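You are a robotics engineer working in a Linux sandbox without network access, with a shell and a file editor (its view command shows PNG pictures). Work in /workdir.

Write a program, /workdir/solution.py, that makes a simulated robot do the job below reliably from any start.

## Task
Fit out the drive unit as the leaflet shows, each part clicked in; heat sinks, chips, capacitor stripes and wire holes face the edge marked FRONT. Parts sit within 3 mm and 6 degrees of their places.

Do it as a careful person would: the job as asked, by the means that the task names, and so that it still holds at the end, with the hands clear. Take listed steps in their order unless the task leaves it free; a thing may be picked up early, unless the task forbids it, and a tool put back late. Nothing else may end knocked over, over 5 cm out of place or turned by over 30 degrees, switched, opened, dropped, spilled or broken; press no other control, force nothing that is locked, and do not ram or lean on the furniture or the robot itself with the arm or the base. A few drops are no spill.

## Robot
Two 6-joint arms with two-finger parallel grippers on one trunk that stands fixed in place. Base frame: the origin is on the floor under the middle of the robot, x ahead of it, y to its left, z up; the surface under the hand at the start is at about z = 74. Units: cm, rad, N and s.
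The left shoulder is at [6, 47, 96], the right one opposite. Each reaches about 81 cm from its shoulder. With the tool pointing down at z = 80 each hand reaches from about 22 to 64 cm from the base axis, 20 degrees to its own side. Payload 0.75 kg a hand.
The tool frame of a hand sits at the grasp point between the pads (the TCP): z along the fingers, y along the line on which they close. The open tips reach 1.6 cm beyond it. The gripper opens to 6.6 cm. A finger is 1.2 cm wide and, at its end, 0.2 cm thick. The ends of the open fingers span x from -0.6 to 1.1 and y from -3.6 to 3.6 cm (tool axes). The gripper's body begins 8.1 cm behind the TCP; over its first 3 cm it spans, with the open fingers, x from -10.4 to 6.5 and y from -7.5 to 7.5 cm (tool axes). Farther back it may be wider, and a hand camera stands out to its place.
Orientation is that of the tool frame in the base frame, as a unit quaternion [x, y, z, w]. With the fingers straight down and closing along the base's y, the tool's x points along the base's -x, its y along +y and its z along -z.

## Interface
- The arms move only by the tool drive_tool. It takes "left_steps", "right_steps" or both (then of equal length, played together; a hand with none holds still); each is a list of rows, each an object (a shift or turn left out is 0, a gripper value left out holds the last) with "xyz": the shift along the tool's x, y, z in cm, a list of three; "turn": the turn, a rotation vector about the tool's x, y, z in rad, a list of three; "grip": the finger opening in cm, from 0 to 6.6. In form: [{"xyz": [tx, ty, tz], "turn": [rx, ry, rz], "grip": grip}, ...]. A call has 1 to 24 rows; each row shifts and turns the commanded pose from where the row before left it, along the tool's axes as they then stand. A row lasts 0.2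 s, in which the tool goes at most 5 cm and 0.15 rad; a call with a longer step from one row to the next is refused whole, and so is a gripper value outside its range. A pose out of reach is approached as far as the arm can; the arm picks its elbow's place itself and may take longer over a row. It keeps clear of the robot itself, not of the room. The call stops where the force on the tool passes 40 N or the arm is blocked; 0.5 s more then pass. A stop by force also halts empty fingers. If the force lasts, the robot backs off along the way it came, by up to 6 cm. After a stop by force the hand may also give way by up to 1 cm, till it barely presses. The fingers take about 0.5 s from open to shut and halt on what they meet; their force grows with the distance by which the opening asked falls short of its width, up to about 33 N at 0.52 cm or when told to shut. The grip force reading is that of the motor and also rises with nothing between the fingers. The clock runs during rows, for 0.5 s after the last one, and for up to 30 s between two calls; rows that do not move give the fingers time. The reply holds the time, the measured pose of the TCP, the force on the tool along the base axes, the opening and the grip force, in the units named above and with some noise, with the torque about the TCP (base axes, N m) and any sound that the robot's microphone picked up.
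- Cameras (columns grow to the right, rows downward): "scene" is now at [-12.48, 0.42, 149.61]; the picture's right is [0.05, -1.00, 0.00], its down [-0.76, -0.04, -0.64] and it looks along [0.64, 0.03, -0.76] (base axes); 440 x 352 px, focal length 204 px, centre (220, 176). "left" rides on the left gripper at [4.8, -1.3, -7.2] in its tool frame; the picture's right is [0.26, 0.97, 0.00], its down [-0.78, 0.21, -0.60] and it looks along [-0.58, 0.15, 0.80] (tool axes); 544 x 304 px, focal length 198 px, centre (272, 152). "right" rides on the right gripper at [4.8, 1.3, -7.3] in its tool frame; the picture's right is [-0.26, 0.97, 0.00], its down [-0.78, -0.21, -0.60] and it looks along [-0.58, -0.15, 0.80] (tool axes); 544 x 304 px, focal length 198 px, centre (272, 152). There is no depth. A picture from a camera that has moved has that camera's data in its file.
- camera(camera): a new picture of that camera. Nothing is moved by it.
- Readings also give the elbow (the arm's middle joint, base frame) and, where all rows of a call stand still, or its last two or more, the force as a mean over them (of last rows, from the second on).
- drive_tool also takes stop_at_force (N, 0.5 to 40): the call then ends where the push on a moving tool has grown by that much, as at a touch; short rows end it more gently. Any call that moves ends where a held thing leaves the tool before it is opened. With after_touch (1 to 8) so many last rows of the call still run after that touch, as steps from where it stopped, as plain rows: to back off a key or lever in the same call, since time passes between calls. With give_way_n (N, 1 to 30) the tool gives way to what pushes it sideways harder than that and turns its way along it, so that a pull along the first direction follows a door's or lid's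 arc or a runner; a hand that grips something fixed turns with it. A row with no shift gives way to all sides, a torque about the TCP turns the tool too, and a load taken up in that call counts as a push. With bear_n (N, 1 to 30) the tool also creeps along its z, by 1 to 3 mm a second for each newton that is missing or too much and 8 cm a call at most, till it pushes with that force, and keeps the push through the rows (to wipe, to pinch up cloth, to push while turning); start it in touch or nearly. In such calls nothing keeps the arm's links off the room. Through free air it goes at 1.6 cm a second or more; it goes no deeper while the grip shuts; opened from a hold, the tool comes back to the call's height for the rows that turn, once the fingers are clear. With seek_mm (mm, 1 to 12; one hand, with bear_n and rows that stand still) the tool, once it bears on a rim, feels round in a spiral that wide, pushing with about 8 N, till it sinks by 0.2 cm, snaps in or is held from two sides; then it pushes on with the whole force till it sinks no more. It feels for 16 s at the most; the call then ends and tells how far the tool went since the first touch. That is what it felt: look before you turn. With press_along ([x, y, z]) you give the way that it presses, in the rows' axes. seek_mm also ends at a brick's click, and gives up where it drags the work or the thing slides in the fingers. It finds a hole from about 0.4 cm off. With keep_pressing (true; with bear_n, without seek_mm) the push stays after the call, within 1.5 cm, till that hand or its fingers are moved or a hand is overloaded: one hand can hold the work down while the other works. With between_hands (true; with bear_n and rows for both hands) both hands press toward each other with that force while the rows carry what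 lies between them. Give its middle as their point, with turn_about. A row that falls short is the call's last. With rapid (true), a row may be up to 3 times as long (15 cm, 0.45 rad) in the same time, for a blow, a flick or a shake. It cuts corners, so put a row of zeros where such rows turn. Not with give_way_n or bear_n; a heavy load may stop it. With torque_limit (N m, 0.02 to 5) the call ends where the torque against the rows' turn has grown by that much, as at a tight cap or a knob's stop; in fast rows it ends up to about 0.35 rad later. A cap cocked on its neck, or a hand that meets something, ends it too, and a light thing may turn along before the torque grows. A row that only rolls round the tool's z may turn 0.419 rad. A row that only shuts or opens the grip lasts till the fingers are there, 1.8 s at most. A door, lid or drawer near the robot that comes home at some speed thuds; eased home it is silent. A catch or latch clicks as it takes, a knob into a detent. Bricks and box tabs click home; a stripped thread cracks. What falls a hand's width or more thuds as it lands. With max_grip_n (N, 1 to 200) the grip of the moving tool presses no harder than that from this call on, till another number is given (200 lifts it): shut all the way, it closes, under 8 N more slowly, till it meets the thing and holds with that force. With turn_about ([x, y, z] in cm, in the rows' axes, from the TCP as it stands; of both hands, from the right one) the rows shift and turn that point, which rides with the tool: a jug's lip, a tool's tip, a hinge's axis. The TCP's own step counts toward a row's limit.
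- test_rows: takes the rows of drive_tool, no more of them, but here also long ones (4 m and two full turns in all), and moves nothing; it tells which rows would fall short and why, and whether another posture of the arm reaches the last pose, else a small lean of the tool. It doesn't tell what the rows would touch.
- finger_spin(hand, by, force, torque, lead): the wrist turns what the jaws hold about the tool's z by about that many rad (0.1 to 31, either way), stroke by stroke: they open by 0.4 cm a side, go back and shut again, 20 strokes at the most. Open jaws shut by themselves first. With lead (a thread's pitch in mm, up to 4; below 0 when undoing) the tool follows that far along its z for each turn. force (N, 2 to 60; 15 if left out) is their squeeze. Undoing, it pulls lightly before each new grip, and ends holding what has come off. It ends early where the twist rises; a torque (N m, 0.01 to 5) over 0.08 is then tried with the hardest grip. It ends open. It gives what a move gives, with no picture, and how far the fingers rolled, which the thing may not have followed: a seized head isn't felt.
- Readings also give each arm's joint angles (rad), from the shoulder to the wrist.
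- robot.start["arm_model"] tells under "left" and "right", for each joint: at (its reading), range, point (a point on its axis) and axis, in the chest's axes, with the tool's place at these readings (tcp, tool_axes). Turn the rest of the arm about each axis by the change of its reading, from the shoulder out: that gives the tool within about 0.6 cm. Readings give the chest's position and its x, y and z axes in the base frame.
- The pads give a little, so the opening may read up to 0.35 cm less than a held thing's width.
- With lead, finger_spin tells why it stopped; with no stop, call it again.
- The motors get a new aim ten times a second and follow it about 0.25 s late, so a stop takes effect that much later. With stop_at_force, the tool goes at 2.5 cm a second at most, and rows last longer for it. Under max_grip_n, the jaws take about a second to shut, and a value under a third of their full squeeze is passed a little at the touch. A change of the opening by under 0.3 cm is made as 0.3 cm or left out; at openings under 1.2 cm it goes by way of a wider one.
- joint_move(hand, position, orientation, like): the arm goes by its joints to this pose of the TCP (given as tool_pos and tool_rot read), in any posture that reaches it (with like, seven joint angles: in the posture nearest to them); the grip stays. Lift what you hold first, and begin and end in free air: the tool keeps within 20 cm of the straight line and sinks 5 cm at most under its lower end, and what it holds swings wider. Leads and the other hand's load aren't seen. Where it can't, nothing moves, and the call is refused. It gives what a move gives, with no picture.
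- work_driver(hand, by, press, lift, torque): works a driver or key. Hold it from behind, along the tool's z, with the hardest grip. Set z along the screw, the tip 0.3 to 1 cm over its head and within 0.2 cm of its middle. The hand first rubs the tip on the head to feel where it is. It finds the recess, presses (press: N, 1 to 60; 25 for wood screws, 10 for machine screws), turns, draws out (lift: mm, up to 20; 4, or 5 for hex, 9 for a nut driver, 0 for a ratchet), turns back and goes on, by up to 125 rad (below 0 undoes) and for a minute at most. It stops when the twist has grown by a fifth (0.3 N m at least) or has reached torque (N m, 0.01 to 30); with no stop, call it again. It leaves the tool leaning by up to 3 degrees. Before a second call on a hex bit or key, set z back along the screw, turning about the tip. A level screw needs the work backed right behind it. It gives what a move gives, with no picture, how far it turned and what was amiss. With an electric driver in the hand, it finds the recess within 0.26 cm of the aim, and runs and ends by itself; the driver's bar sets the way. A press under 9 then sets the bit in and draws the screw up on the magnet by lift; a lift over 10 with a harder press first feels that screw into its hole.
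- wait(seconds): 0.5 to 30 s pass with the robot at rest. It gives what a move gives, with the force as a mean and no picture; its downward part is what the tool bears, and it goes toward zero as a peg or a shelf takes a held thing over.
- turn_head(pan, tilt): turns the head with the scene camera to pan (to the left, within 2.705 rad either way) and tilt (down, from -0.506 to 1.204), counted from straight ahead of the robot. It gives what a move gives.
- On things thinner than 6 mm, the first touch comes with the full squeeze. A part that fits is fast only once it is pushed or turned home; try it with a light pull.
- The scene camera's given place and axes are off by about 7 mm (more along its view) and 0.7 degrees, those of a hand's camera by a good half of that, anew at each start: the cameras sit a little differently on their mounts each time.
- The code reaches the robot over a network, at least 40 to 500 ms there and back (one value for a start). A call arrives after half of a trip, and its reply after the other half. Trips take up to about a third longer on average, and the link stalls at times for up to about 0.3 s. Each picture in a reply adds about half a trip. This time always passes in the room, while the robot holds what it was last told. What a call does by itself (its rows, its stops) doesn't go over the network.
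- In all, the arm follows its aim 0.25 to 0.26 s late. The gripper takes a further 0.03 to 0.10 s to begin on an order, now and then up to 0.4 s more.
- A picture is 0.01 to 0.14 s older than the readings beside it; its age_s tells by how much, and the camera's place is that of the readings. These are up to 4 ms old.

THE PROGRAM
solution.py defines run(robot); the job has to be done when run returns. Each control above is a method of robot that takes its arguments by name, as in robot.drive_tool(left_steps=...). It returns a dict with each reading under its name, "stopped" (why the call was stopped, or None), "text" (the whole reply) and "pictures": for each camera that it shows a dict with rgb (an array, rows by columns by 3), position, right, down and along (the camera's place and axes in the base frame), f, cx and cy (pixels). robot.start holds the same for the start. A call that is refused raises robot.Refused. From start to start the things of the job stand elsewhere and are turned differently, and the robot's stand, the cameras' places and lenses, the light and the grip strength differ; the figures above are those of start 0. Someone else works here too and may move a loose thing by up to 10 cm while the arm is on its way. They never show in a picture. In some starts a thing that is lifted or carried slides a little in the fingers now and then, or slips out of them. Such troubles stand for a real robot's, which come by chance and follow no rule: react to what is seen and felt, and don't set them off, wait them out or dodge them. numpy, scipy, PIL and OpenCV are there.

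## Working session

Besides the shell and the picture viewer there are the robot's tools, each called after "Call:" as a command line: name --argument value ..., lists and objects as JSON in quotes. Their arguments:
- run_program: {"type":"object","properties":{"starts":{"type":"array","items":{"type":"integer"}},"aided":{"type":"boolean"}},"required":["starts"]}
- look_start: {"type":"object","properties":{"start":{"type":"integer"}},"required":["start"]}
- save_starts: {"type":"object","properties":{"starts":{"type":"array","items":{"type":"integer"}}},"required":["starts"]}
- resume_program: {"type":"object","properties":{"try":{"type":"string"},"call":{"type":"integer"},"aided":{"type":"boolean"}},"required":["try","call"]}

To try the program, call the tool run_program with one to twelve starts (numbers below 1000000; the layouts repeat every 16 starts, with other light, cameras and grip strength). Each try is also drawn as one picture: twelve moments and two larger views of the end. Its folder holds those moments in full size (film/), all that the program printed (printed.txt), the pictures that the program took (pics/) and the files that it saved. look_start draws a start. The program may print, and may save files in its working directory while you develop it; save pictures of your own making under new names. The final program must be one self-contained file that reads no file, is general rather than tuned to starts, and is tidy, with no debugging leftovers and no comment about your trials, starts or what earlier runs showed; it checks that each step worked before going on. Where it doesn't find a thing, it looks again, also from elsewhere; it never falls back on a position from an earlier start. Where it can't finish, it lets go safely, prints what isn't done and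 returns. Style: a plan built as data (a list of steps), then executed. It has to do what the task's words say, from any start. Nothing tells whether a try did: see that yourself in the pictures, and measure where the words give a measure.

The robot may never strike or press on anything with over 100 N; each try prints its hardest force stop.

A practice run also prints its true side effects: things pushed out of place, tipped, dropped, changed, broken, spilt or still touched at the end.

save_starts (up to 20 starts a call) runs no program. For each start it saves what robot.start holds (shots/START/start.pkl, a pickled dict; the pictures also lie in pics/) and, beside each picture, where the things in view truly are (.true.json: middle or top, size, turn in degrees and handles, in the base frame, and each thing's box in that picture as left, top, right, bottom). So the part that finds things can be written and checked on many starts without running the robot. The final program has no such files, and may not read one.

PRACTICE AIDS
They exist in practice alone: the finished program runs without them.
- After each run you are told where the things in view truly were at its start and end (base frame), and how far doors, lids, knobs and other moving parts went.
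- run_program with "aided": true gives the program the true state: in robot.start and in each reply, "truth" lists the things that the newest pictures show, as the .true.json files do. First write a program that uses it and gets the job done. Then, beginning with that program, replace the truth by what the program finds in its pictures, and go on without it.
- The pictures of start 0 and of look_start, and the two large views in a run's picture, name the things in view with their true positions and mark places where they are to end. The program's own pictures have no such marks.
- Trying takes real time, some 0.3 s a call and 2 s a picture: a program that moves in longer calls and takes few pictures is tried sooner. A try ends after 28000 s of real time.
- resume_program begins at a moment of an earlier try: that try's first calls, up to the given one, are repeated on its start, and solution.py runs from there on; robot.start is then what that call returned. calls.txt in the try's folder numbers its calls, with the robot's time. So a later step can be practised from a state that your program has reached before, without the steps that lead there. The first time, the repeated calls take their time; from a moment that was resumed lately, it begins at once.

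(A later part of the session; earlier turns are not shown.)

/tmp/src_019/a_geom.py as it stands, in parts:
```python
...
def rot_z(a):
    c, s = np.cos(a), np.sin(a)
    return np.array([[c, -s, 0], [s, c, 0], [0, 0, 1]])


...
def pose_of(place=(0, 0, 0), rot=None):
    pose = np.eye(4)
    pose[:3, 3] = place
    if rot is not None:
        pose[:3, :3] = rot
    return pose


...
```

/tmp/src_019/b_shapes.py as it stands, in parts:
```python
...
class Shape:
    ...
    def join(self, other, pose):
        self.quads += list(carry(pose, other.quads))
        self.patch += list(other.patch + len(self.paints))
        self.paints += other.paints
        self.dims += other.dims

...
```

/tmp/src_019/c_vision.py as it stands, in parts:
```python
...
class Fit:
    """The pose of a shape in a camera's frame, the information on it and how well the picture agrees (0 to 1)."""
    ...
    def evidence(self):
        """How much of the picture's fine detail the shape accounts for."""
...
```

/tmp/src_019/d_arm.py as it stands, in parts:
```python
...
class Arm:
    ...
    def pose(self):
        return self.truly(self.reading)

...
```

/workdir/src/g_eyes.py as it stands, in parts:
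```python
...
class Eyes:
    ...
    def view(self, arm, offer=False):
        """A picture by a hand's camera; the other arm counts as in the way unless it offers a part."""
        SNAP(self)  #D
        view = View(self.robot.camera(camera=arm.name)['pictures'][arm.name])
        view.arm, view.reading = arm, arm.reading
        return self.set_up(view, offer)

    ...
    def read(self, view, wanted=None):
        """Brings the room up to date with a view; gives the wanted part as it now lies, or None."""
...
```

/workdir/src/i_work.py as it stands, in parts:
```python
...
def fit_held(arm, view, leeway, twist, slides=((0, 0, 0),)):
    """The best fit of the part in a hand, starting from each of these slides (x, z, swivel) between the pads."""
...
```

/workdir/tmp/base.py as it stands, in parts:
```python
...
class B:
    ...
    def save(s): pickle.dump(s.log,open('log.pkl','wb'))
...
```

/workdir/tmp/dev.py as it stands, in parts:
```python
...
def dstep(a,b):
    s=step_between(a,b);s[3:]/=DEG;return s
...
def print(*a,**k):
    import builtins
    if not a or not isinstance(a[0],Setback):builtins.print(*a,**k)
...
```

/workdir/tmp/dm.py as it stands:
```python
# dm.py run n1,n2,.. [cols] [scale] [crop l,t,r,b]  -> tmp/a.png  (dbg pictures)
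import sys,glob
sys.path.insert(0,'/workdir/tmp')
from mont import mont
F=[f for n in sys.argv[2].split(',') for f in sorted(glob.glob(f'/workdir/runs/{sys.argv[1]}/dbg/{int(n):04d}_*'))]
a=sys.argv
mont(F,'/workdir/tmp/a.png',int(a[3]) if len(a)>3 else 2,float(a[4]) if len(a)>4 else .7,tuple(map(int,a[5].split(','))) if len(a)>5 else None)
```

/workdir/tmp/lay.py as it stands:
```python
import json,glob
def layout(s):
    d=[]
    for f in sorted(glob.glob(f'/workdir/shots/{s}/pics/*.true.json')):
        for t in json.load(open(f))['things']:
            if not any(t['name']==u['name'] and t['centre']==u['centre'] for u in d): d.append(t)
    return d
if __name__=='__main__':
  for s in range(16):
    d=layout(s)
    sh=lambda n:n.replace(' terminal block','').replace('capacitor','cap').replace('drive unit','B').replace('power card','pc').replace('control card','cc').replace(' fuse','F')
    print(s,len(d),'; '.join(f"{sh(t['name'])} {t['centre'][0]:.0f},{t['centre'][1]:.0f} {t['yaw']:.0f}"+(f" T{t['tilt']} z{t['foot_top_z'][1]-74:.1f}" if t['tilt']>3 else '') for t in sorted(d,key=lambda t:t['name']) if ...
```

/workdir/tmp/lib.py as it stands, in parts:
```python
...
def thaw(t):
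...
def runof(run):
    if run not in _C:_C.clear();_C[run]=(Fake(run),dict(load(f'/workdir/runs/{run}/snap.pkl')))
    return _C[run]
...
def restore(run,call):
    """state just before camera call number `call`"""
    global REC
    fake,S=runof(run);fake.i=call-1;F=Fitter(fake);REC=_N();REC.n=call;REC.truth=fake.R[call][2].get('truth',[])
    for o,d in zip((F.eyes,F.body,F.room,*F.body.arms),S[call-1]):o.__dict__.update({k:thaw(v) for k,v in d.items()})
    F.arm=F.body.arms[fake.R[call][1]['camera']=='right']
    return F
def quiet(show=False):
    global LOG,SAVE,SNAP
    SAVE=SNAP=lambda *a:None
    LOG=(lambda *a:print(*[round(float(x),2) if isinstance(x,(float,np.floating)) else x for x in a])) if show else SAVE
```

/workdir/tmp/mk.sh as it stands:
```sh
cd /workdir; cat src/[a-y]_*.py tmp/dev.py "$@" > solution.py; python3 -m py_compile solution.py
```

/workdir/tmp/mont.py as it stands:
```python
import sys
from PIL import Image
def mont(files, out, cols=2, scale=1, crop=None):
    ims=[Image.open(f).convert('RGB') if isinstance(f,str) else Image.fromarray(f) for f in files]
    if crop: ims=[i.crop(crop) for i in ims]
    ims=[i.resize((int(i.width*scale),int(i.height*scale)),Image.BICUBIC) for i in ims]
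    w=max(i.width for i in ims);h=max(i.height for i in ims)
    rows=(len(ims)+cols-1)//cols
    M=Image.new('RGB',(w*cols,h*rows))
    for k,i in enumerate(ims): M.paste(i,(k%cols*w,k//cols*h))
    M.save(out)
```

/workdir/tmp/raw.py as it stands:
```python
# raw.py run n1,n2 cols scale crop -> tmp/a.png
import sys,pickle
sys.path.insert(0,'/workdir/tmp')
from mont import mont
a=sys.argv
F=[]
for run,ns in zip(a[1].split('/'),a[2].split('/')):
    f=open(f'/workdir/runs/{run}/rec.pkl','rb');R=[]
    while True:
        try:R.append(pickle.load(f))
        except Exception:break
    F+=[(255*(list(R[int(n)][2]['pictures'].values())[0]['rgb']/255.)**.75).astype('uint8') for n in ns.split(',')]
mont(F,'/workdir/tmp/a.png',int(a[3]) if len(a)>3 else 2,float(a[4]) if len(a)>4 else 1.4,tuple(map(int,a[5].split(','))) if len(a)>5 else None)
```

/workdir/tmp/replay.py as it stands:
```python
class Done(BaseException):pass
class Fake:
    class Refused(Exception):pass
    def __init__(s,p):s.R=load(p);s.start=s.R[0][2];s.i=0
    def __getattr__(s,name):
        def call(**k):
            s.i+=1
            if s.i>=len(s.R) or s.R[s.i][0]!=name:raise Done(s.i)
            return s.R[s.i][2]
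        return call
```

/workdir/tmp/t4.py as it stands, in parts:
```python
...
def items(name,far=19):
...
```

View /workdir/tmp/a.png

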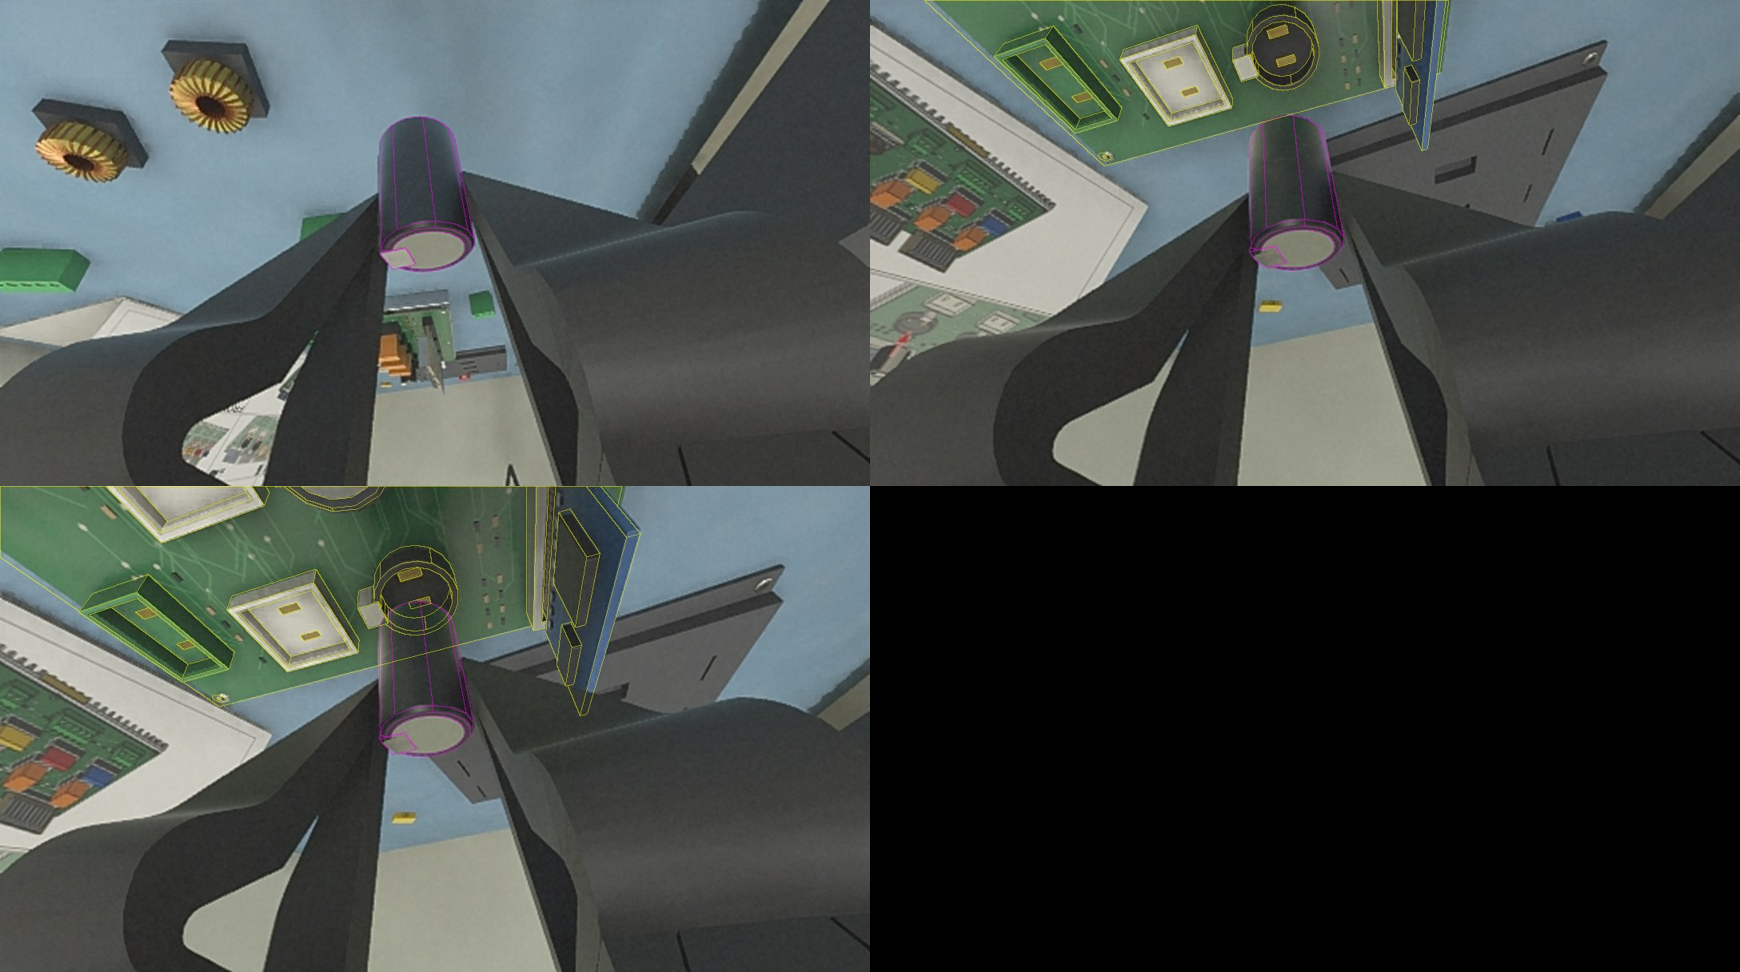

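```bash
cd /workdir && python3 tmp/raw.py 019_start32 431,433,435 3 6 225,125,310,185 && cp tmp/a.png tmp/b.png && python3 tmp/dm.py 019_start32 431,433,435 3 3 450,250,620,370 && python3 -c "
from PIL import Image
a=Image.open('tmp/a.png');b=Image.open('tmp/b.png');c=Image.new('RGB',(max(a.width,b.width),a.height+b.height));c.paste(b,(0,0));c.paste(a,(0,b.height));c.save('tmp/a.png')"; cat src/c_vision.py
```

```text
# ---------------------------------------------------------------- drawing shapes and fitting them to pictures


def runs_of(counts):
    """For runs of these lengths: the run of each element and its place in that run."""
    run = np.repeat(np.arange(len(counts), dtype=np.int32), counts)
    return run, np.arange(len(run), dtype=np.int32) - np.repeat((np.cumsum(counts) - counts).astype(np.int32), counts)


def draw(quads, f, cx, cy, width, height):
    """Per pixel the nearest quadrilateral (counted from 1, 0 for none) and its inverse depth."""
    normals = np.cross(quads[:, 2] - quads[:, 0], quads[:, 3] - quads[:, 1])
    offsets = (normals * quads.mean(1)).sum(1)
    shown = np.flatnonzero((offsets < -1e-6) & (quads[..., 2].max(1) > 0.3))
    quads, planes = quads[shown], normals[shown] / offsets[shown, None]
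    edges = np.cross(quads, np.roll(quads, -1, 1)) + (1e-18, 0, -1e-12)
    ahead = quads[..., 2].min(1) > 0.05
    v = f * quads[..., 1] / np.maximum(quads[..., 2], 0.05) + cy - 0.5
    first = np.where(ahead, np.ceil(v.min(1)), 0).clip(0, height).astype(int)
    last = np.where(ahead, np.ceil(v.max(1)), height).clip(0, height).astype(int)
    face, row = runs_of(last - first)
    row = row + first[face]
    y = (row + 0.5 - cy) / f
    a, b, c = edges.T[:, :, face]
    cut = -(b * y + c) / a * f + cx - 0.5
    left = np.ceil(np.where(a < 0, cut, 0).max(0, initial=0).clip(0, width)).astype(int)
    right = np.ceil(np.where(a > 0, cut, width).min(0, initial=width).clip(0, width)).astype(int)
    counts = np.maximum(right - left, 0)
    along = runs_of(counts)[1]
    plane = planes[face] * 2.0 ** 19
    start = plane[:, 0] * (left + 0.5 - cx) / f + plane[:, 1] * y + plane[:, 2]
    near = np.repeat(start.astype('f'), counts) + np.repeat((plane[:, 0] / f).astype('f'), counts) * along.astype('f')
    packed = (near.clip(0, 2 ** 20 - 1).astype(np.int32) << 11) + np.repeat((shown[face] + 1).astype(np.int32), counts)
    canvas = np.zeros(height * width, np.int32)
    np.maximum.at(canvas, np.repeat(row * width + left, counts) + along, packed)
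    canvas = canvas.reshape(height, width)
    return canvas & 2047, (canvas >> 11).astype('f') / 2 ** 19


def blur(image, sigma):
    size = 2 * int(2.5 * sigma + 0.5) + 1
    return cv2.GaussianBlur(image, (size, size), sigma)


def grow(image, by):
    return cv2.dilate(image, np.ones((2 * by + 1, 2 * by + 1), np.uint8))


def shrink(image, by):
    height, width = image.shape[0] // by, image.shape[1] // by
    return cv2.resize(image[:height * by, :width * by], (width, height), interpolation=cv2.INTER_AREA)


def spread(image, weight):
    """Carries the colours of the weighted pixels smoothly over the whole image."""
    small = shrink(np.dstack([image * weight[..., None], weight]), 2)
    field = blur(small, 1.0) + 0.02 * blur(small, 4.0) + 1e-4 * (small.mean((0, 1)) + 1e-6)
    return cv2.resize(field[..., :3] / field[..., 3:], image.shape[1::-1])


def detail(image):
    return blur(image, 0.7) - blur(image, 2.5)


class View:
    """A picture with its camera; free is 1 where the camera's own fingers are not in the way."""

    def __init__(self, picture):
        self.rgb = np.ascontiguousarray(picture['rgb'], np.uint8)
        self.f, self.cx, self.cy = picture['f'], picture['cx'], picture['cy']
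        axes = np.array([picture['right'], picture['down'], picture['along']]).T
        self.pose = pose_of(picture['position'], rot_of(vector_of(axes)))
        self.height, self.width = self.rgb.shape[:2]
        self.free = np.ones((self.height, self.width), 'f')

    def pixels(self, points):
        """Picture places of points in the camera's frame."""
        return points[..., :2] / np.maximum(points[..., 2:], 0.3) * self.f + (self.cx, self.cy)

    def places(self, pixels, height):
        """Where the rays through picture places meet a level plane."""
        flat = (np.asarray(pixels) - (self.cx, self.cy)) / self.f
        rays = flat @ self.pose[:3, :2].T + self.pose[:3, 2]
        return self.pose[:3, 3] + rays * (height - self.pose[2, 3]) / np.minimum(rays[..., 2:], -1e-3)

    def window(self, points, scale, margin=7):
        """Left, top, right and bottom round points, in pixels that are scale times as wide."""
        uv = self.pixels(points) / scale
        size = (self.width // scale, self.height // scale)
        return np.r_[np.clip(uv.min(0) - margin, 0, size), np.clip(uv.max(0) + margin + 1, 0, size)].astype(int)

    def draw(self, quads):
        return draw(quads, self.f, self.cx, self.cy, self.width, self.height)

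    def without(self, hidden):
        """This view with more of it hidden."""
        view = copy(self)
        view.free = self.free * (1 - grow(hidden.astype('f'), 1))
        return view


class Sketch:
    """A shape drawn into a window of a view, with its shades matched to what the view shows."""

    def __init__(self, view, shape, pose, scale, window, trust=6.0):
        left, top, right, bottom = window
        width, height = right - left, bottom - top
        self.f, self.cx, self.cy = view.f / scale, view.cx / scale - left, view.cy / scale - top
        self.size = width, height
        self.fine = 3 if width * height < 16000 else 2
        part = np.s_[top * scale:bottom * scale, left * scale:right * scale]
        self.seen = shrink(view.rgb[part].astype('f'), scale)
        shares, self.near = self.shares(shape, pose)
        glossy = np.array([0] + [p == 'pcb' for p in shape.paints], 'f')
        outside, gloss = (shares @ np.c_[np.eye(len(glossy), 1, dtype='f'), glossy]).T.reshape(2, height, width)
        self.inside = 1 - outside
        self.free = 1 - grow((shrink(view.free[part], scale) < 0.99).astype('f'), 1)
        self.ground = np.zeros_like(self.seen)
        for area in (outside, gloss):
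            if area.any():
                self.ground += area[..., None] * spread(self.seen, (grow(1 - area, 1) < 0.01) * self.free)
        up = shape.normals @ (view.pose[2, :3] @ pose[:3, :3])
        guess = np.vstack([np.zeros(3), shape.colours * (0.58 + 0.42 * up.clip(-0.3, 1))[:, None]]).astype('f')
        solid = ((self.inside - gloss > 0.9) * self.free).ravel()
        gain = (solid @ self.seen.reshape(-1, 3).sum(1) + 3e3) / (solid @ (shares @ guess.sum(1)) + 3e3)
        painted = (1 - glossy)[:, None] * (np.arange(len(glossy)) > 0)[:, None]
        self.guess = guess * np.float32(np.clip(gain, 0.6, 1.5)) * painted
        self.colours = self.guess.copy()
        self.counts = (shares.T @ self.free.ravel())[:, None]
        for _ in range(3 if trust < np.inf else 0):
            miss = (self.seen - self.paint(shares)) * self.free[..., None]
            pull = shares.T @ miss.reshape(-1, 3) + trust * (self.guess - self.colours)
            self.colours += painted * pull / (self.counts + trust)
        self.drawn = self.paint(shares)
        self.drawn += (self.seen - self.drawn) * (1 - self.free[..., None])

    def shares(self, shape, pose):
        """How much of each pixel is ground and each patch; and each pixel's inverse depth."""
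        (width, height), n = self.size, self.fine
        quads, patch = carry(pose, shape.quads), np.r_[0, shape.patch + 1]
        faces, near = draw(quads, self.f * n, self.cx * n, self.cy * n, width * n, height * n)
        labels = patch.astype(np.int32)[faces.reshape(height, n, width, n).transpose(0, 2, 1, 3).ravel()]
        parts = (np.full(len(labels), 1 / n ** 2, 'f'), labels, np.arange(0, len(labels) + 1, n * n, dtype=np.int32))
        return sparse.csr_matrix(parts, shape=(width * height, len(shape.paints) + 1)), grow(near, 1)[1::n, 1::n]

    def paint(self, shares):
        return blur((shares @ self.colours).reshape(self.seen.shape) + self.ground, 0.55)

    def slopes(self, pose):
        """The telling pixels, their points on the shape and how their colours change with the pose."""
        self.model = detail(self.drawn)
        du, dv = (cv2.Sobel(self.model, -1, *d, ksize=1, scale=0.5) for d in ((1, 0), (0, 1)))
        near = grow(self.near, 1)
        near = np.where(near > 0, near, grow(near, 2))
        usable = (near > 0) & (grow(1 - self.free, 1) == 0) & (cv2.transform(du * du + dv * dv, np.ones((1, 3))) > 1.0)
        usable[:2] = usable[-2:] = usable[:, :2] = usable[:, -2:] = False
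        v, u = np.nonzero(usable)
        thin = len(u) // 6000 + 1
        v, u = v[::thin], u[::thin]
        rays = np.c_[(u + 0.5 - self.cx) / self.f, (v + 0.5 - self.cy) / self.f, np.ones(len(u))]
        points = carry(inverse(pose), rays / near[v, u, None])
        flows = [(pose[i, :3] - rays[:, i, None] * pose[2, :3]) * (self.f * near[v, u, None]) for i in (0, 1)]
        flow_u, flow_v = (np.hstack([flow, np.cross(points, flow)]).astype('f')[:, None] for flow in flows)
        return v, u, points, du[v, u, :, None] * flow_u + dv[v, u, :, None] * flow_v


class Fit:
    """The pose of a shape in a camera's frame, the information on it and how well the picture agrees (0 to 1)."""

    def __init__(self, view, shape, pose, scales, prior, expected=None):
        self.pose, self.info, self.match, self.sketch = pose, np.zeros((6, 6)), 0.0, None
        expected = pose if expected is None else expected
        for scale in scales:
            window = view.window(carry(self.pose, shape.corners), scale)
            if min(window[2:] - window[:2]) < 8:
                return
            self.sketch = Sketch(view, shape, self.pose, scale, window, 6.0 if scale == 1 else 20.0)
            self.improve(self.sketch, prior, expected)

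    def improve(self, sketch, prior, expected):
        v, u, points, slopes = sketch.slopes(self.pose)
        if len(u) < 12:
            self.match = 0.0
            return
        seen, wanted, flat = detail(sketch.seen), sketch.model[v, u], slopes.reshape(-1, 6)
        plot = np.zeros(sketch.free.shape, 'f')
        plot[v, u] = 1
        density = cv2.blur(plot, (5, 5))[v, u]
        for _ in range(5):
            p = carry(self.pose, points)
            places = p[:, :2] / p[:, 2:] * sketch.f + (sketch.cx - 0.5, sketch.cy - 0.5)
            found = cv2.remap(seen, places.astype('f')[None], None, cv2.INTER_LINEAR)[0]
            miss = found - wanted
            plot[v, u] = np.einsum('ij,ij->i', miss, miss)
            weight = 0.15 / (12 + cv2.blur(plot, (5, 5))[v, u] / density)
            weighted = flat * np.repeat(weight, 3)[:, None]
            self.info = (weighted.T @ flat).astype(float)
            pull = prior @ step_between(self.pose, expected) - weighted.T @ miss.ravel()
            self.pose = stepped(self.pose, np.linalg.solve(self.info + prior, pull))
        even = 1 / (150 + blur(cv2.transform(sketch.model ** 2, np.ones((1, 3))), 2.0)[v, u, None])
        self.match = float((even * found * wanted).sum() / np.sqrt((even * found ** 2).sum() * (even * wanted ** 2).sum() + 1e-9))

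    def evidence(self):
        """How much of the picture's fine detail the shape accounts for."""
        if self.sketch is None:
            return 0.0
        seen = detail(self.sketch.seen)
        plain, rest = (np.log(40 + (d * d).sum(2)) for d in (seen, seen - self.sketch.model))
        return float(((plain - rest) * (grow(self.sketch.inside, 3) > 0) * (1 - grow(1 - self.sketch.free, 2))).sum())


def slide(view, shape, pose, scale, reach, rolls=(0,)):
    """Turns a pose about the camera to where the shape, slid by up to reach pixels, agrees best."""
    best = (-np.inf, pose)
    pad = int(reach / scale) + 1
    for roll in rolls:
        middle = carry(pose, (shape.low + shape.high) / 2)
        rolled = pose_of(rot=rot_of(middle / norm(middle) * roll)) @ pose
        window = view.window(carry(rolled, shape.corners), scale, pad + 3)
        if min(window[2:] - window[:2]) < 8:
            continue
        sketch = Sketch(view, shape, rolled, scale, window, np.inf)
        free = 1 - grow(1 - sketch.free, 1)
        v, u = np.nonzero(sketch.inside * free)
        if len(u) < 5:
            continue
        seen, drawn = (d * (free / np.sqrt(blur((d * d).sum(2), 2.0) + 100))[..., None]
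                       for d in (detail(sketch.seen), detail(sketch.drawn)))
        drawn *= grow(sketch.inside, 2)[..., None]
        scores = cv2.matchTemplate(np.pad(seen, ((pad, pad), (pad, pad), (0, 0))), drawn, cv2.TM_CCORR)
        scores /= (drawn ** 2).sum() + 1e-6
        _, score, _, at = cv2.minMaxLoc(scores)
        if score > best[0]:
            a = np.array([u.mean() + 0.5 - sketch.cx, v.mean() + 0.5 - sketch.cy, sketch.f])
            b = a + (at[0] - pad, at[1] - pad, 0)
            best = (score, pose_of(rot=rot_of(np.cross(a, b) / norm(a) / norm(b))) @ rolled)
    return best
```

View /workdir/tmp/a.png

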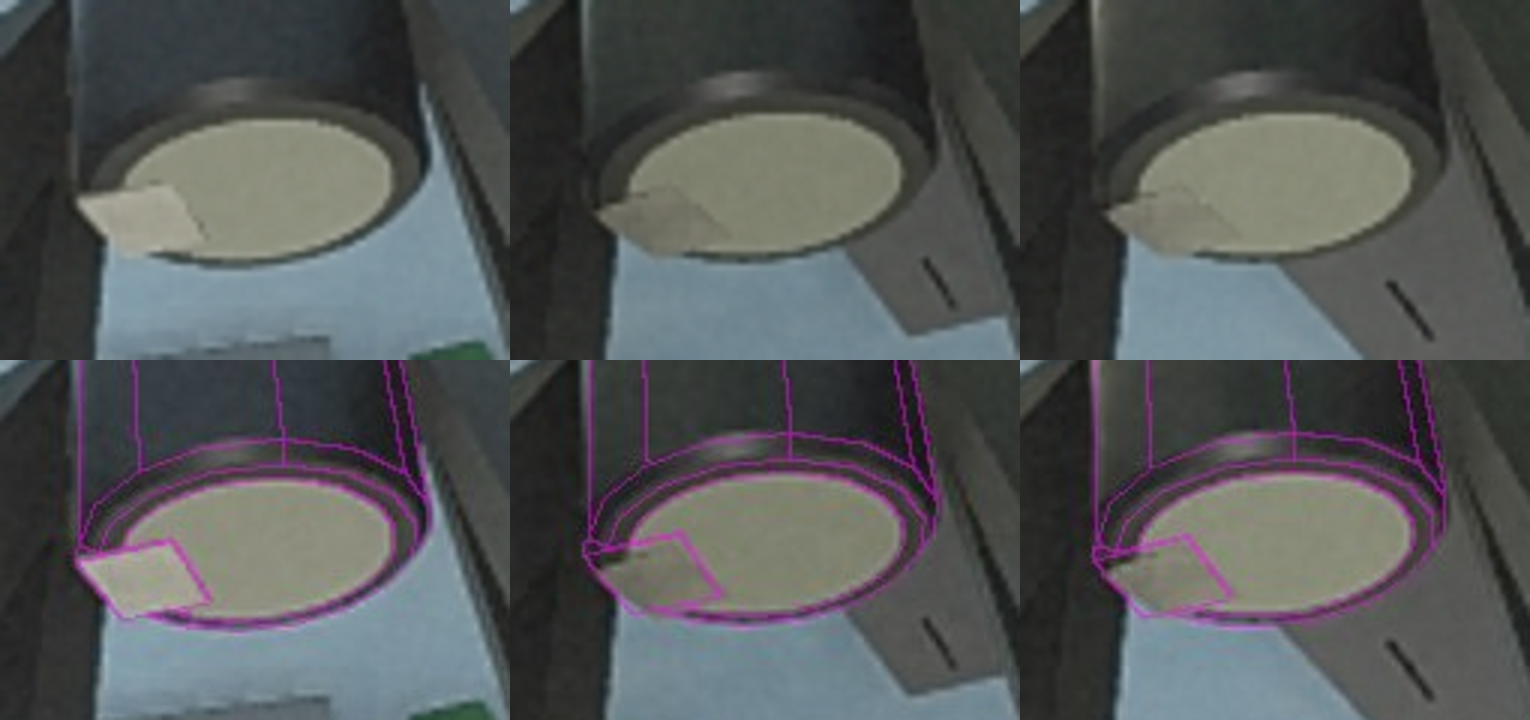

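```bash
cd /workdir && sed -n '448,456p' runs/019_start32/calls.txt | cut -c1-150; cat > solution.py <<'E'
import numpy as np
from scipy.spatial.transform import Rotation as R
def run(robot):
    def show(r):
        t=robot.camera(camera='right')['truth']
        print([(x['name'],x['centre'],x['yaw'],x.get('tilt')) for x in t if x['name'] in('capacitor','drive unit')],r['right_contact_force'],r['right_moment'],r['stopped'],[l for l in r['text'].split('\n') if 'heard' in l])
    r=robot.wait(seconds=0.5);show(r)
    for k in range(4):
        M=R.from_quat(r['right_tool_rot']).as_matrix()
        r=robot.drive_tool(right_steps=[dict(turn=(M[2]*-0.026).tolist())]*2,turn_about=[0.26,0,1.1]);show(r)
    r=robot.drive_tool(right_steps=[dict(grip=3.3)]);show(r)
E
```

```text
448 638.6 s drive_tool
449 639.6 s drive_tool
450 640.6 s drive_tool
451 641.9 s drive_tool
452 642.0 s camera
453 643.4 s drive_tool
454 645.4 s drive_tool
455 651.0 s drive_tool
456 652.6 s drive_tool
```

Call:
resume_program --try "019_start32" --call 451 --aided true

```text
start 32: the program ran to its end; ended at 649 s after 12 calls; force stops 0; side effects: none; picture: runs/020_start32/film.png
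truly, at the start (base frame, cm): drive unit middle [45.5, -5.2, 76.0], turned 83.0 degrees; power card middle [47.5, 32.0, 77.0], turned -90.0 degrees; power card middle [47.5, 25.0, 77.0], turned -90.0 degrees; power card middle [47.5, 18.0, 77.0], turned -90.0 degrees; control card middle [42.0, 22.0, 77.0], turned -90.0 degrees; relay middle [20.1, 22.7, 75.8], turned 56.0 degrees; relay middle [60.1, 22.6, 75.8], turned -44.0 degrees; relay middle [46.0, 44.2, 75.8], turned 81.0 degrees; capacitor middle [43.1, -25.4, 76.0], turned 152.0 degrees; capacitor middle [31.8, -43.5, 76.0], turned 93.0 degrees; choke middle [39.8, -44.5, 75.2], turned 73.0 degrees; choke middle [47.1, -43.6, 75.2], turned 61.0 degrees; blue fuse middle [24.3, 34.8, 74.4], turned -80.0 degrees; red fuse middle [38.7, 35.4, 75.7], turned 0.0 degrees; yellow fuse middle [60.5, 38.0, 74.4], turned -38.0 degrees; three-way terminal block middle [30.9, -14.5, 75.3], turned -171.0 degrees
truly, at the end (base frame, cm): drive unit middle [45.5, -5.2, 76.0], turned 83.0 degrees; power card middle [38.7, -7.8, 79.3], turned 84.0 degrees; power card middle [38.0, -14.4, 79.2], turned 84.0 degrees; power card middle [39.5, -1.3, 79.3], turned 83.0 degrees; control card middle [39.9, 5.5, 79.3], turned 83.0 degrees; relay middle [43.4, -6.4, 78.5], turned 83.0 degrees; relay middle [42.9, -11.2, 78.5], turned -96.0 degrees; relay middle [42.3, -15.9, 78.4], turned 84.0 degrees; capacitor middle [43.9, -0.5, 78.7], turned 83.0 degrees; capacitor middle [44.5, 5.3, 78.7], turned 92.0 degrees; choke middle [39.8, -44.5, 75.2], turned 73.0 degrees; choke middle [47.1, -43.6, 75.2], turned 61.0 degrees; blue fuse middle [24.3, 34.8, 74.4], turned -80.0 degrees; red fuse middle [38.7, 35.4, 75.7], turned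 0.0 degrees; yellow fuse middle [60.5, 38.0, 74.4], turned -38.0 degrees; three-way terminal block middle [30.9, -14.5, 75.3], turned -171.0 degrees
[('drive unit', [45.5, -5.2, 76.0], 83.0, 0), ('capacitor', [43.9, -0.5, 78.7], 83.0, 0), ('capacitor', [44.5, 5.3, 78.7], 92.0, 0)] [8.6, 8.9, 3.3] [-0.22, 0.05, 0.11] None []
[('drive unit', [45.5, -5.2, 76.0], 83.0, 0), ('capacitor', [43.9, -0.5, 78.7], 83.0, 0), ('capacitor', [44.5, 5.3, 78.7], 92.0, 0)] [10.4, 11.2, 4.9] [-0.15, 0.17, 0.44] None []
[('drive unit', [45.5, -5.2, 76.0], 83.0, 0), ('capacitor', [43.9, -0.5, 78.7], 83.0, 0), ('capacitor', [44.5, 5.3, 78.7], 92.0, 0)] [9.6, 10.1, 4.3] [-0.19, 0.09, 0.48] None []
[('drive unit', [45.5, -5.2, 76.0], 83.0, 0), ('capacitor', [43.9, -0.5, 78.7], 83.0, 0), ('capacitor', [44.5, 5.3, 78.7], 92.0, 0)] [10.2, 10.9, 3.0] [-0.1, 0.12, 0.4] None []
[('drive unit', [45.5, -5.2, 76.0], 83.0, 0), ('capacitor', [43.9, -0.5, 78.7], 83.0, 0), ('capacitor', [44.5, 5.3, 78.7], 92.0, 0)] [10.7, 12.8, 3.7] [-0.12, 0.12, 0.33] None []
[('drive unit', [45.5, -5.2, 76.0], 83.0, 0), ('capacitor', [43.9, -0.5, 78.7], 83.0, 0), ('capacitor', [44.5, 5.3, 78.7], 92.0, 0)] [3.1, 4.1, -0.7] [-0.04, 0.09, 0.05] None []
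```

```bash
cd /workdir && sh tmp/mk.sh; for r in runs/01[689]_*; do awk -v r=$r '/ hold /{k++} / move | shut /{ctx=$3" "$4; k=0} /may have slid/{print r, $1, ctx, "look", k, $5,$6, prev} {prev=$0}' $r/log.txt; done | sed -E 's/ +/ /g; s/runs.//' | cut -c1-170
```

```text
016_start14 281 move 0 look 2 relay may 281 390 hold firm 0.59 585 loose 0.66 778 [-0.01 0.16 0.12 2.47 -0.08 -0.13]
016_start15 142 move 0 look 1 power card 142 197 hold firm 0.63 1357 loose 0.73 1809 [ 0.23 0.07 -0.2 0.75 -1.53 -0.52]
016_start15 624 move 1 look 1 yellow fuse 624 861 hold firm 0.69 1138 loose 0.76 1552 [-0.03 -0.22 -0.03 -4.11 0.09 -0.26]
016_start3 787 move 0 look 1 2-way terminal 787 1189 hold firm 0.42 191 loose 0.46 310 [ 0.1 -0.02 0.3 0.19 0.17 0.42]
016_start5 814 move 0 look 2 2-way terminal 814 1196 hold firm 0.52 469 loose 0.52 571 [-0.86 0.02 0.49 -0.51 12.43 0.03]
016_start9 291 move 0 look 1 relay may 291 512 hold firm 0.62 226 loose 0.81 2048 [-0.18 -0.01 -0.65 -0.15 3.91 0.29]
018_start17 162 move 0 look 1 control card 162 297 hold firm 0.78 3097 loose 0.8 3466 [-0.25 -0.05 -0.1 -0.77 2.52 0.51]
018_start20 230 move 0 look 1 relay may 230 354 hold firm 0.48 547 loose 0.7 775 [-0.03 0.18 0.3 -0.31 -0.95 0.26]
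018_start21 256 move 2 look 1 control card 256 438 hold firm 0.49 502 loose 0.68 1658 [ 0.51 -0.02 -0.77 0.96 2.42 0.17]
018_start21 516 move 0 look 1 relay may 516 866 hold firm 0.3 -59 loose 0.69 735 [-0.16 -0.45 -0.24 -3.97 1.02 0.03]
018_start21 524 move 0 look 1 relay may 524 886 hold firm 0.46 -4 loose 0.55 118 [-0.02 -0.32 0.21 -5.04 0.1 -0.03]
018_start21 532 move 0 look 1 relay may 532 906 hold firm 0.48 -11 loose 0.58 119 [-0.01 -0.36 0.23 -5.8 0.11 -0.07]
018_start21 540 move 0 look 1 relay may 540 925 hold firm 0.48 6 loose 0.61 87 [-0.02 -0.52 0.23 -8.84 0.18 -0.16]
018_start21 548 move 0 look 1 relay may 548 945 hold firm 0.45 -26 loose 0.53 82 [-0.01 -0.34 0.23 -5.43 0.08 0.04]
018_start21 556 move 0 look 1 relay may 556 965 hold firm 0.46 -16 loose 0.53 80 [-0.01 -0.32 0.22 -5.09 0.07 0.02]
018_start21 564 move 0 look 1 relay may 564 984 hold firm 0.44 -5 loose 0.53 106 [ 0.01 -0.46 0.29 -7.39 -0. 0.01]
018_start21 572 move 0 look 1 relay may 572 1004 hold firm 0.46 -15 loose 0.58 118 [-0.01 -0.53 0.27 -8.76 0.11 -0.15]
018_start21 580 move 0 look 1 relay may 580 1024 hold firm 0.45 3 loose 0.57 130 [ 0.02 -0.49 0.3 -7.96 -0.11 0.02]
018_start21 588 move 0 look 1 relay may 588 1044 hold firm 0.4 -24 loose 0.51 92 [ 0.01 -0.46 0.3 -7.23 0.08 0.05]
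018_start26 127 move 0 look 1 power card 127 195 hold firm 0.71 5246 loose 0.86 5911 [ 0.02 0.45 0.09 5.37 -0.23 -0.06]
018_start26 707 move 1 look 1 yellow fuse 707 1062 hold firm 0.44 -156 loose 0.56 154 [-0.53 -0.55 -0. 0.35 0.49 4.4 ]
018_start26 780 shut 1.7 look 1 3-way terminal 780 1185 hold firm 0.66 586 loose 0.71 1166 [ 0.33 0.01 0.11 -0.22 13.4 -0.05]
018_start30 459 move 0 look 1 blue fuse 459 691 hold firm 0.77 1642 loose 0.8 1896 [ 0.02 -0.02 -0.02 3.97 -0.02 0.02]
019_start32 101 move 0 look 1 power card 101 161 hold firm 0.65 1896 loose 0.84 2672 [-0.53 -0.08 -0.43 0.26 2.99 0.32]
019_start34 883 move 0 look 2 2-way terminal 883 1289 hold firm 0.68 553 loose 0.69 699 [-0.47 0.06 0.44 -0.07 5.02 0.02]
019_start35 261 move 0 look 2 relay may 261 384 hold firm 0.74 958 loose 0.78 1119 [-0.12 0.36 0.25 1.76 0.34 0.32]
019_start35 307 move 0 look 2 relay may 307 463 hold firm 0.88 1778 loose 0.87 2193 [-0.4 0.02 0.23 0.38 5.75 0.03]
019_start35 626 shut 2.54 look 1 choke may 626 919 hold firm 0.44 968 loose 0.61 1779 [-0.08 0.17 -0.95 6.99 5.84 -3.76]
019_start37 66 shut 1.12 look 1 power card 66 126 hold firm 0.52 2326 loose 0.87 3839 [ 0.29 0.04 -0.35 -0.28 -3. 0.85]
019_start37 107 move 0 look 2 power card 107 190 hold firm 0.47 1665 loose 0.83 3702 [ 0.31 0.06 -0.48 0.78 -3.09 -0.43]
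019_start40 197 shut 0.41 look 1 control card 197 282 hold firm 0.6 683 loose 0.94 1393 [-0.05 0.17 -0.62 3.16 -2.05 -0.23]
019_start40 407 shut 0.44 look 1 control card 407 566 hold firm 0.74 590 loose 0.82 758 [-0.88 0.03 -0.42 0.39 4.31 -1.41]
019_start42 633 shut 1.68 look 1 3-way terminal 633 1069 hold firm 0.75 703 loose 0.77 1125 [ 0.71 -0.02 -0.06 -0.13 -9.96 -0.58]
019_start44 223 move 0 look 1 control card 223 312 hold firm 0.58 1650 loose 0.66 2203 [-0.13 -0.03 -0.61 0.24 -1.3 0.05]
019_start45 702 move 0 look 2 2-way terminal 702 1226 hold firm 0.66 477 loose 0.74 586 [-0.45 0.11 0.53 0.68 3.51 -0.57]
019_start46 772 move 0 look 2 2-way terminal 772 1314 hold firm 0.58 408 loose 0.69 568 [-0.42 0.08 0.54 0.25 1.73 -0.31]
019_start46 812 move 0 look 2 4-way terminal 812 1383 hold firm 0.57 722 loose 0.56 898 [ 0.48 -0.07 -0.04 -1.27 -9.82 -0.19]
```

```bash
cd /workdir && cat > tmp/d1.py <<'E'
exec(open('/workdir/tmp/lib.py').read());quiet()
for d in sorted(sum([glob.glob(f'/workdir/runs/{p}') for p in sys.argv[1:]],[])):
    run=d.split('/')[-1];fake,S=runof(run)
    for n in sorted(S):
        a=[{k:thaw(v) for k,v in x.items()} for x in S[n][3:]]
        if n+1>=len(fake.R):continue
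        cam=fake.R[n+1][1].get('camera');a=a[cam=='right']
        if not a['part'] or a['part'].name!='capacitor':continue
        F=restore(run,n+1);arm=F.arm;v=F.eyes.view(arm)
        f=fit_held(arm,v,.4,.4);out=[]
        for r in (0,-.3,-.15,.15,.3):
            p=f.pose@pose_of(rot=rot_z(r))
            g=Fit(v,arm.part.shape,p,(1,1,1),np.diag(np.array([.03,.03,.03,.005,.005,.08])**-2.))
            out.append('%5.1f:%5d'%(dstep(f.pose,g.pose)[5],g.evidence()-f.evidence()))
        print(run[-7:],n+1,'%5d'%f.evidence(),'|'.join(out))
E
(timeout 550 python3 tmp/d1.py '019_start3[2458]' > /tmp/o1 &  timeout 550 python3 tmp/d1.py '019_start4[0567]' > /tmp/o2; wait); cat /tmp/o1 /tmp/o2
```

```text
start32 398  1513   0.1:   32|-16.4: -799| -0.5: -130|  0.2:   19| 13.0: -929
start32 401  1495   0.0:   37|-12.4: -914| -0.6:  -31|  0.4:   35| 15.8:-1044
start32 403  1627  -0.2:   14| -9.1:-1035| -0.6:  -40|  1.1:   -9| 15.0:-1218
start32 431  1818  -0.7:  -24|-16.4: -282| -7.5: -214|  2.4:   53| 14.7: -117
start32 433  1138   0.3:    6|-17.0: -240| -4.7: -105|  6.8:   56| 13.3:   38
start32 435   991   4.1:   36|-19.0:   66| -6.6:  -85| 13.2:  180| 17.0:  176
start34 498   850   0.1:   24|-17.2: -518| -0.5:  -62|  0.2:   25|  9.6: -382
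start34 500  1111   0.1:    4| -8.0: -447| -0.1:    8|  1.3: -282| 19.2: -510
start34 502  1330  -0.0:    1| -8.2: -525| -0.1:   -7|  0.1:    0|  8.1: -503
start34 529   809   2.2:   34|-18.5: -304| -5.6: -164|  3.4:   67|  8.2:  -41
start34 531   788   2.4:  670|-17.5:  276| -7.6:  419|  2.8:  696| 13.5:  535
start34 533  1130   0.8:   22|-16.2: -325| -5.2: -168|  2.2:  -45| 16.1: -224
start34 535  1024   0.1:    2|-17.1: -234| -3.9: -161|  0.9:  -38| 13.3: -204
start34 569  1539   0.5:   15|-13.3:  -58| -7.6:   -8|  6.9:    7| 17.6:  -35
start34 571  1031   0.7:   14|-11.7:  -98| -7.3:  -21| 11.4:    6| 20.1:   25
start34 573   919   3.5:   22|-16.1:   -4| -8.3:   13| 11.5:   84| 19.6:  131
start35 350  3202  -0.1:  -11|-16.7:-2239| -0.0: -313| -0.0: -634| 16.6:-2143
start35 352  2707  -0.1:   11|-13.8:-2874| -0.1:  -92|  4.0:-2193| 17.2:-2836
start35 354  2970  -0.1:   -2|-10.9:-2916| -0.2: -198|  8.9:-2513| 20.4:-2945
start35 387  1730   0.5:   74|-18.2:   24| -9.8:   96|  7.7:   44| 14.3:  -85
start35 389  2044   0.7:   -5|-18.5:    3| -5.2:    1| 11.1:  -21| 16.3:  -85
start35 421  2221   0.7:   16|-12.0: -113| -3.0:   52|  5.9: -113| 11.6:  -94
start35 423  1981  -0.1:   -6|-12.8: -264| -4.3:  -61|  4.4: -214| 13.0: -280
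start35 425  1349   0.1:   20| -8.3: -284| -2.7:  -27|  6.7: -142| 15.1: -300
start38 356  2296  -0.3:   12|-18.2:-1174| -9.5: -851|  5.9: -248|  9.5: -549
start38 358  2223  -0.1:   -2|-17.1:-1206| -8.9: -773|  5.5: -245| 11.7: -611
start38 360  1950  -0.0:    8|-16.3:-1335| -8.9: -867|  5.1: -258| 11.9: -728
start38 391  1100   0.0:    0|-17.7: -567| -0.1: -161| -0.1:  -34| 18.6: -586
start38 393  1449   0.1:    5|-17.0: -410| -4.6: -220|  0.6:  -82| 16.6: -470
start38 396  1324  -0.0:   -2|-22.0: -439| -0.7: -156|  0.1:   -6| 15.1: -351
start40 632  1444   0.3:    9|-16.1: -614| -0.4:  -30|  1.3:  -12|  7.8: -290
start40 634  1307   0.5:   -9| -5.6: -367| -0.6:   10|  6.4: -144| 16.0: -314
start40 636  1415   0.5:   -6| -3.0: -208| -0.9:    5|  6.1: -138| 18.8: -412
start40 667  1940   0.3:    0|-16.0: -901| -0.0:   14|  0.3:  -76|  9.3: -644
start40 669  1612   0.4:   -8|-15.6: -979| -0.3:   19|  0.5: -135| 12.6: -702
start40 671  1507  -0.1:   -3| -6.9: -837| -0.4:   29|  0.6: -183| 15.9: -683
start45 365  1666   0.1:   10|-21.6: -144|-12.4: -102|  1.1:  -80|  9.9: -142
start45 367  1519  -0.1:    9|-16.6: -119| -1.5:  -54|  6.6: -213| 18.1: -349
start45 369  1444   0.0:   -1|-22.4: -188| -3.7: -117| -0.0:  -43| 11.5: -313
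start45 403   886   0.1:    1|-20.4: -414| -0.0:  -22|  0.2:    0|  2.8: -261
start45 406  1575  -0.0:    0|-17.1: -347| -4.1: -144|  3.7: -137| 15.8: -277
start45 409  1514   0.0:   -1|-15.1: -358| -0.4:  -36|  0.9: -120| 13.3: -292
start46 413  1187  -0.4:  -11|-21.9: -396| -9.0: -249| -0.1:  -23| 11.3: -291
start46 416  1662   0.8:    6|-16.2: -257| -8.4: -135|  5.7:  -86| 12.8: -162
start46 418  1475   0.3:    3|-13.6: -285| -6.6: -178|  5.2: -162| 12.1: -296
start46 448  1433  -0.8:    5|-16.7:  -99| -7.4:  -47|  6.7:   -1| 15.0: -103
start46 450  1303   1.3:    8|-17.8: -186| -9.2:  -79|  9.5:  -17| 15.2: -158
start46 453  1392   0.1:    3|-17.0: -213| -8.1: -131|  9.6:   35| 14.5:  -79
start47 301  1029  -0.2:   11|-14.2: -346| -5.0: -134|  0.3:   37|  8.0: -204
start47 304  1341   0.0:   20|-15.5: -342| -0.3:  -51|  0.3:   18| 13.8: -348
start47 306  1219   0.2:   19|-18.1: -187| -9.4: -109|  0.6:   10|  7.2: -188
start47 328  -835  -1.8:   66|-16.6:    7| -8.5:   11|  8.2:   -4| 21.4:   39
start47 330  -868  -3.8:    9|-17.7:   27| -9.5:   14|  7.6:   35| 19.7:  158
start47 333  1877   0.3:    3|-13.9: -472| -1.3: -103|  1.5:  -86| 14.1: -417
start47 335  1616   0.4:    5|-11.5: -384| -0.4:  -37|  3.1:  -88| 15.1: -340
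start47 360  2190  -0.1:   -1|-12.4:-1050| -1.1: -343| -0.1:    6| 15.9:-1233
start47 362  2108  -0.1:    0|-13.6:-1145| -3.1: -537| -0.0:   -2| 14.6:-1318
start47 364  1982   0.0:    4|-11.8:-1373| -0.6: -204|  0.1:    2| 13.9:-1531
```

```bash
cd /workdir && python3 tmp/raw.py 019_start34/019_start35/019_start46/019_start45/019_start38 569,573/387,389,352/448,453/365/356,393 5 3 220,50,320,200; cat src/b_shapes.py
```

```text
# ---------------------------------------------------------------- what the things look like

PAINT = dict(
    mat=(94, 118, 127), pcb=(60, 104, 62), black=(58, 59, 56), white=(200, 198, 182), gold=(190, 160, 75),
    steel=(170, 172, 153), leaf=(58, 112, 62), green=(78, 140, 80), orange=(200, 116, 52), red=(162, 51, 42),
    yellow=(192, 165, 42), blue=(48, 82, 138), navy=(56, 78, 116), tan=(132, 120, 82), copper=(150, 115, 48),
    hole=(20, 19, 16), sleeve=(54, 70, 76), fin=(80, 81, 76))


class Shape:
    """A surface made of painted quadrilaterals; those of one patch share a shade."""

    def __init__(self):
        self.quads, self.patch, self.paints, self.dims = [], [], [], []

    def add(self, quads, paint, dim=1.0):
        self.quads += list(quads)
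        self.patch += [len(self.paints)] * len(quads)
        self.paints.append(paint)
        self.dims.append(dim)

    def band(self, lower, upper, paint, share=1, dim=1.0):
        """The skin between two loops that run anticlockwise."""
        quads = np.stack([lower, np.roll(lower, -1, 0), np.roll(upper, -1, 0), upper], 1)
        for i in range(0, len(quads), share):
            self.add(quads[i:i + share], paint, dim)

    def cap(self, loop, paint, dim=1.0):
        last = len(loop) - 1
        self.add([loop[[i, i + 1, last - i - 1, last - i]] for i in range(len(loop) // 2 - 1)], paint, dim)

    def box(self, x, y, size, bottom, top, paint, lid=None):
        lower, upper = oblong(x, y, size, bottom), oblong(x, y, size, top)
        self.band(lower, upper, paint)
        self.cap(upper, lid or paint)
        self.cap(lower[::-1], paint)

    def well(self, outer, inner, top, paint, share=1):
        """A wall on the loop outer, round a floor whose edge is the loop inner."""
        rims = [loop * (1, 1, 0) + top * Z for loop in (outer, inner)]
        self.band(outer, rims[0], paint, share)
        self.band(rims[0], rims[1], paint, len(outer))
        self.band(rims[1], inner, paint, share, 0.85)
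        self.cap(inner, paint, 0.85)

    def join(self, other, pose):
        self.quads += list(carry(pose, other.quads))
        self.patch += list(other.patch + len(self.paints))
        self.paints += other.paints
        self.dims += other.dims

    def done(self, bevel=0.0):
        """Bevelled edges make a thing look smaller by that share."""
        q = np.array(self.quads, float)
        q -= bevel * (q - (q.min((0, 1)) + q.max((0, 1))) / 2)
        self.quads, self.patch = q, np.array(self.patch)
        normals = np.zeros((len(self.paints), 3))
        np.add.at(normals, self.patch, np.cross(q[:, 2] - q[:, 0], q[:, 3] - q[:, 1]))
        self.normals = normals / (norm(normals, axis=1, keepdims=True) + 1e-9)
        self.colours = np.array([PAINT[p] for p in self.paints]) * np.array(self.dims)[:, None]
        self.low, self.high = q.min((0, 1)), q.max((0, 1))
        self.middle = (self.low + self.high) / 2
        self.corners = np.array(list(itertools.product(*zip(self.low, self.high))))
        return self


def oblong(x, y, size, z):
    return np.array([[-.5, -.5, 0], [.5, -.5, 0], [.5, .5, 0], [-.5, .5, 0]]) * (*size, 0) + (x, y, z)


def circle(x, y, radius, z, n=20):
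    a = np.arange(n) * 2 * np.pi / n
    radius = radius * np.sqrt(2 * np.pi / n / np.sin(2 * np.pi / n))
    return np.c_[x + radius * np.cos(a), y + radius * np.sin(a), np.full(n, z)]
```

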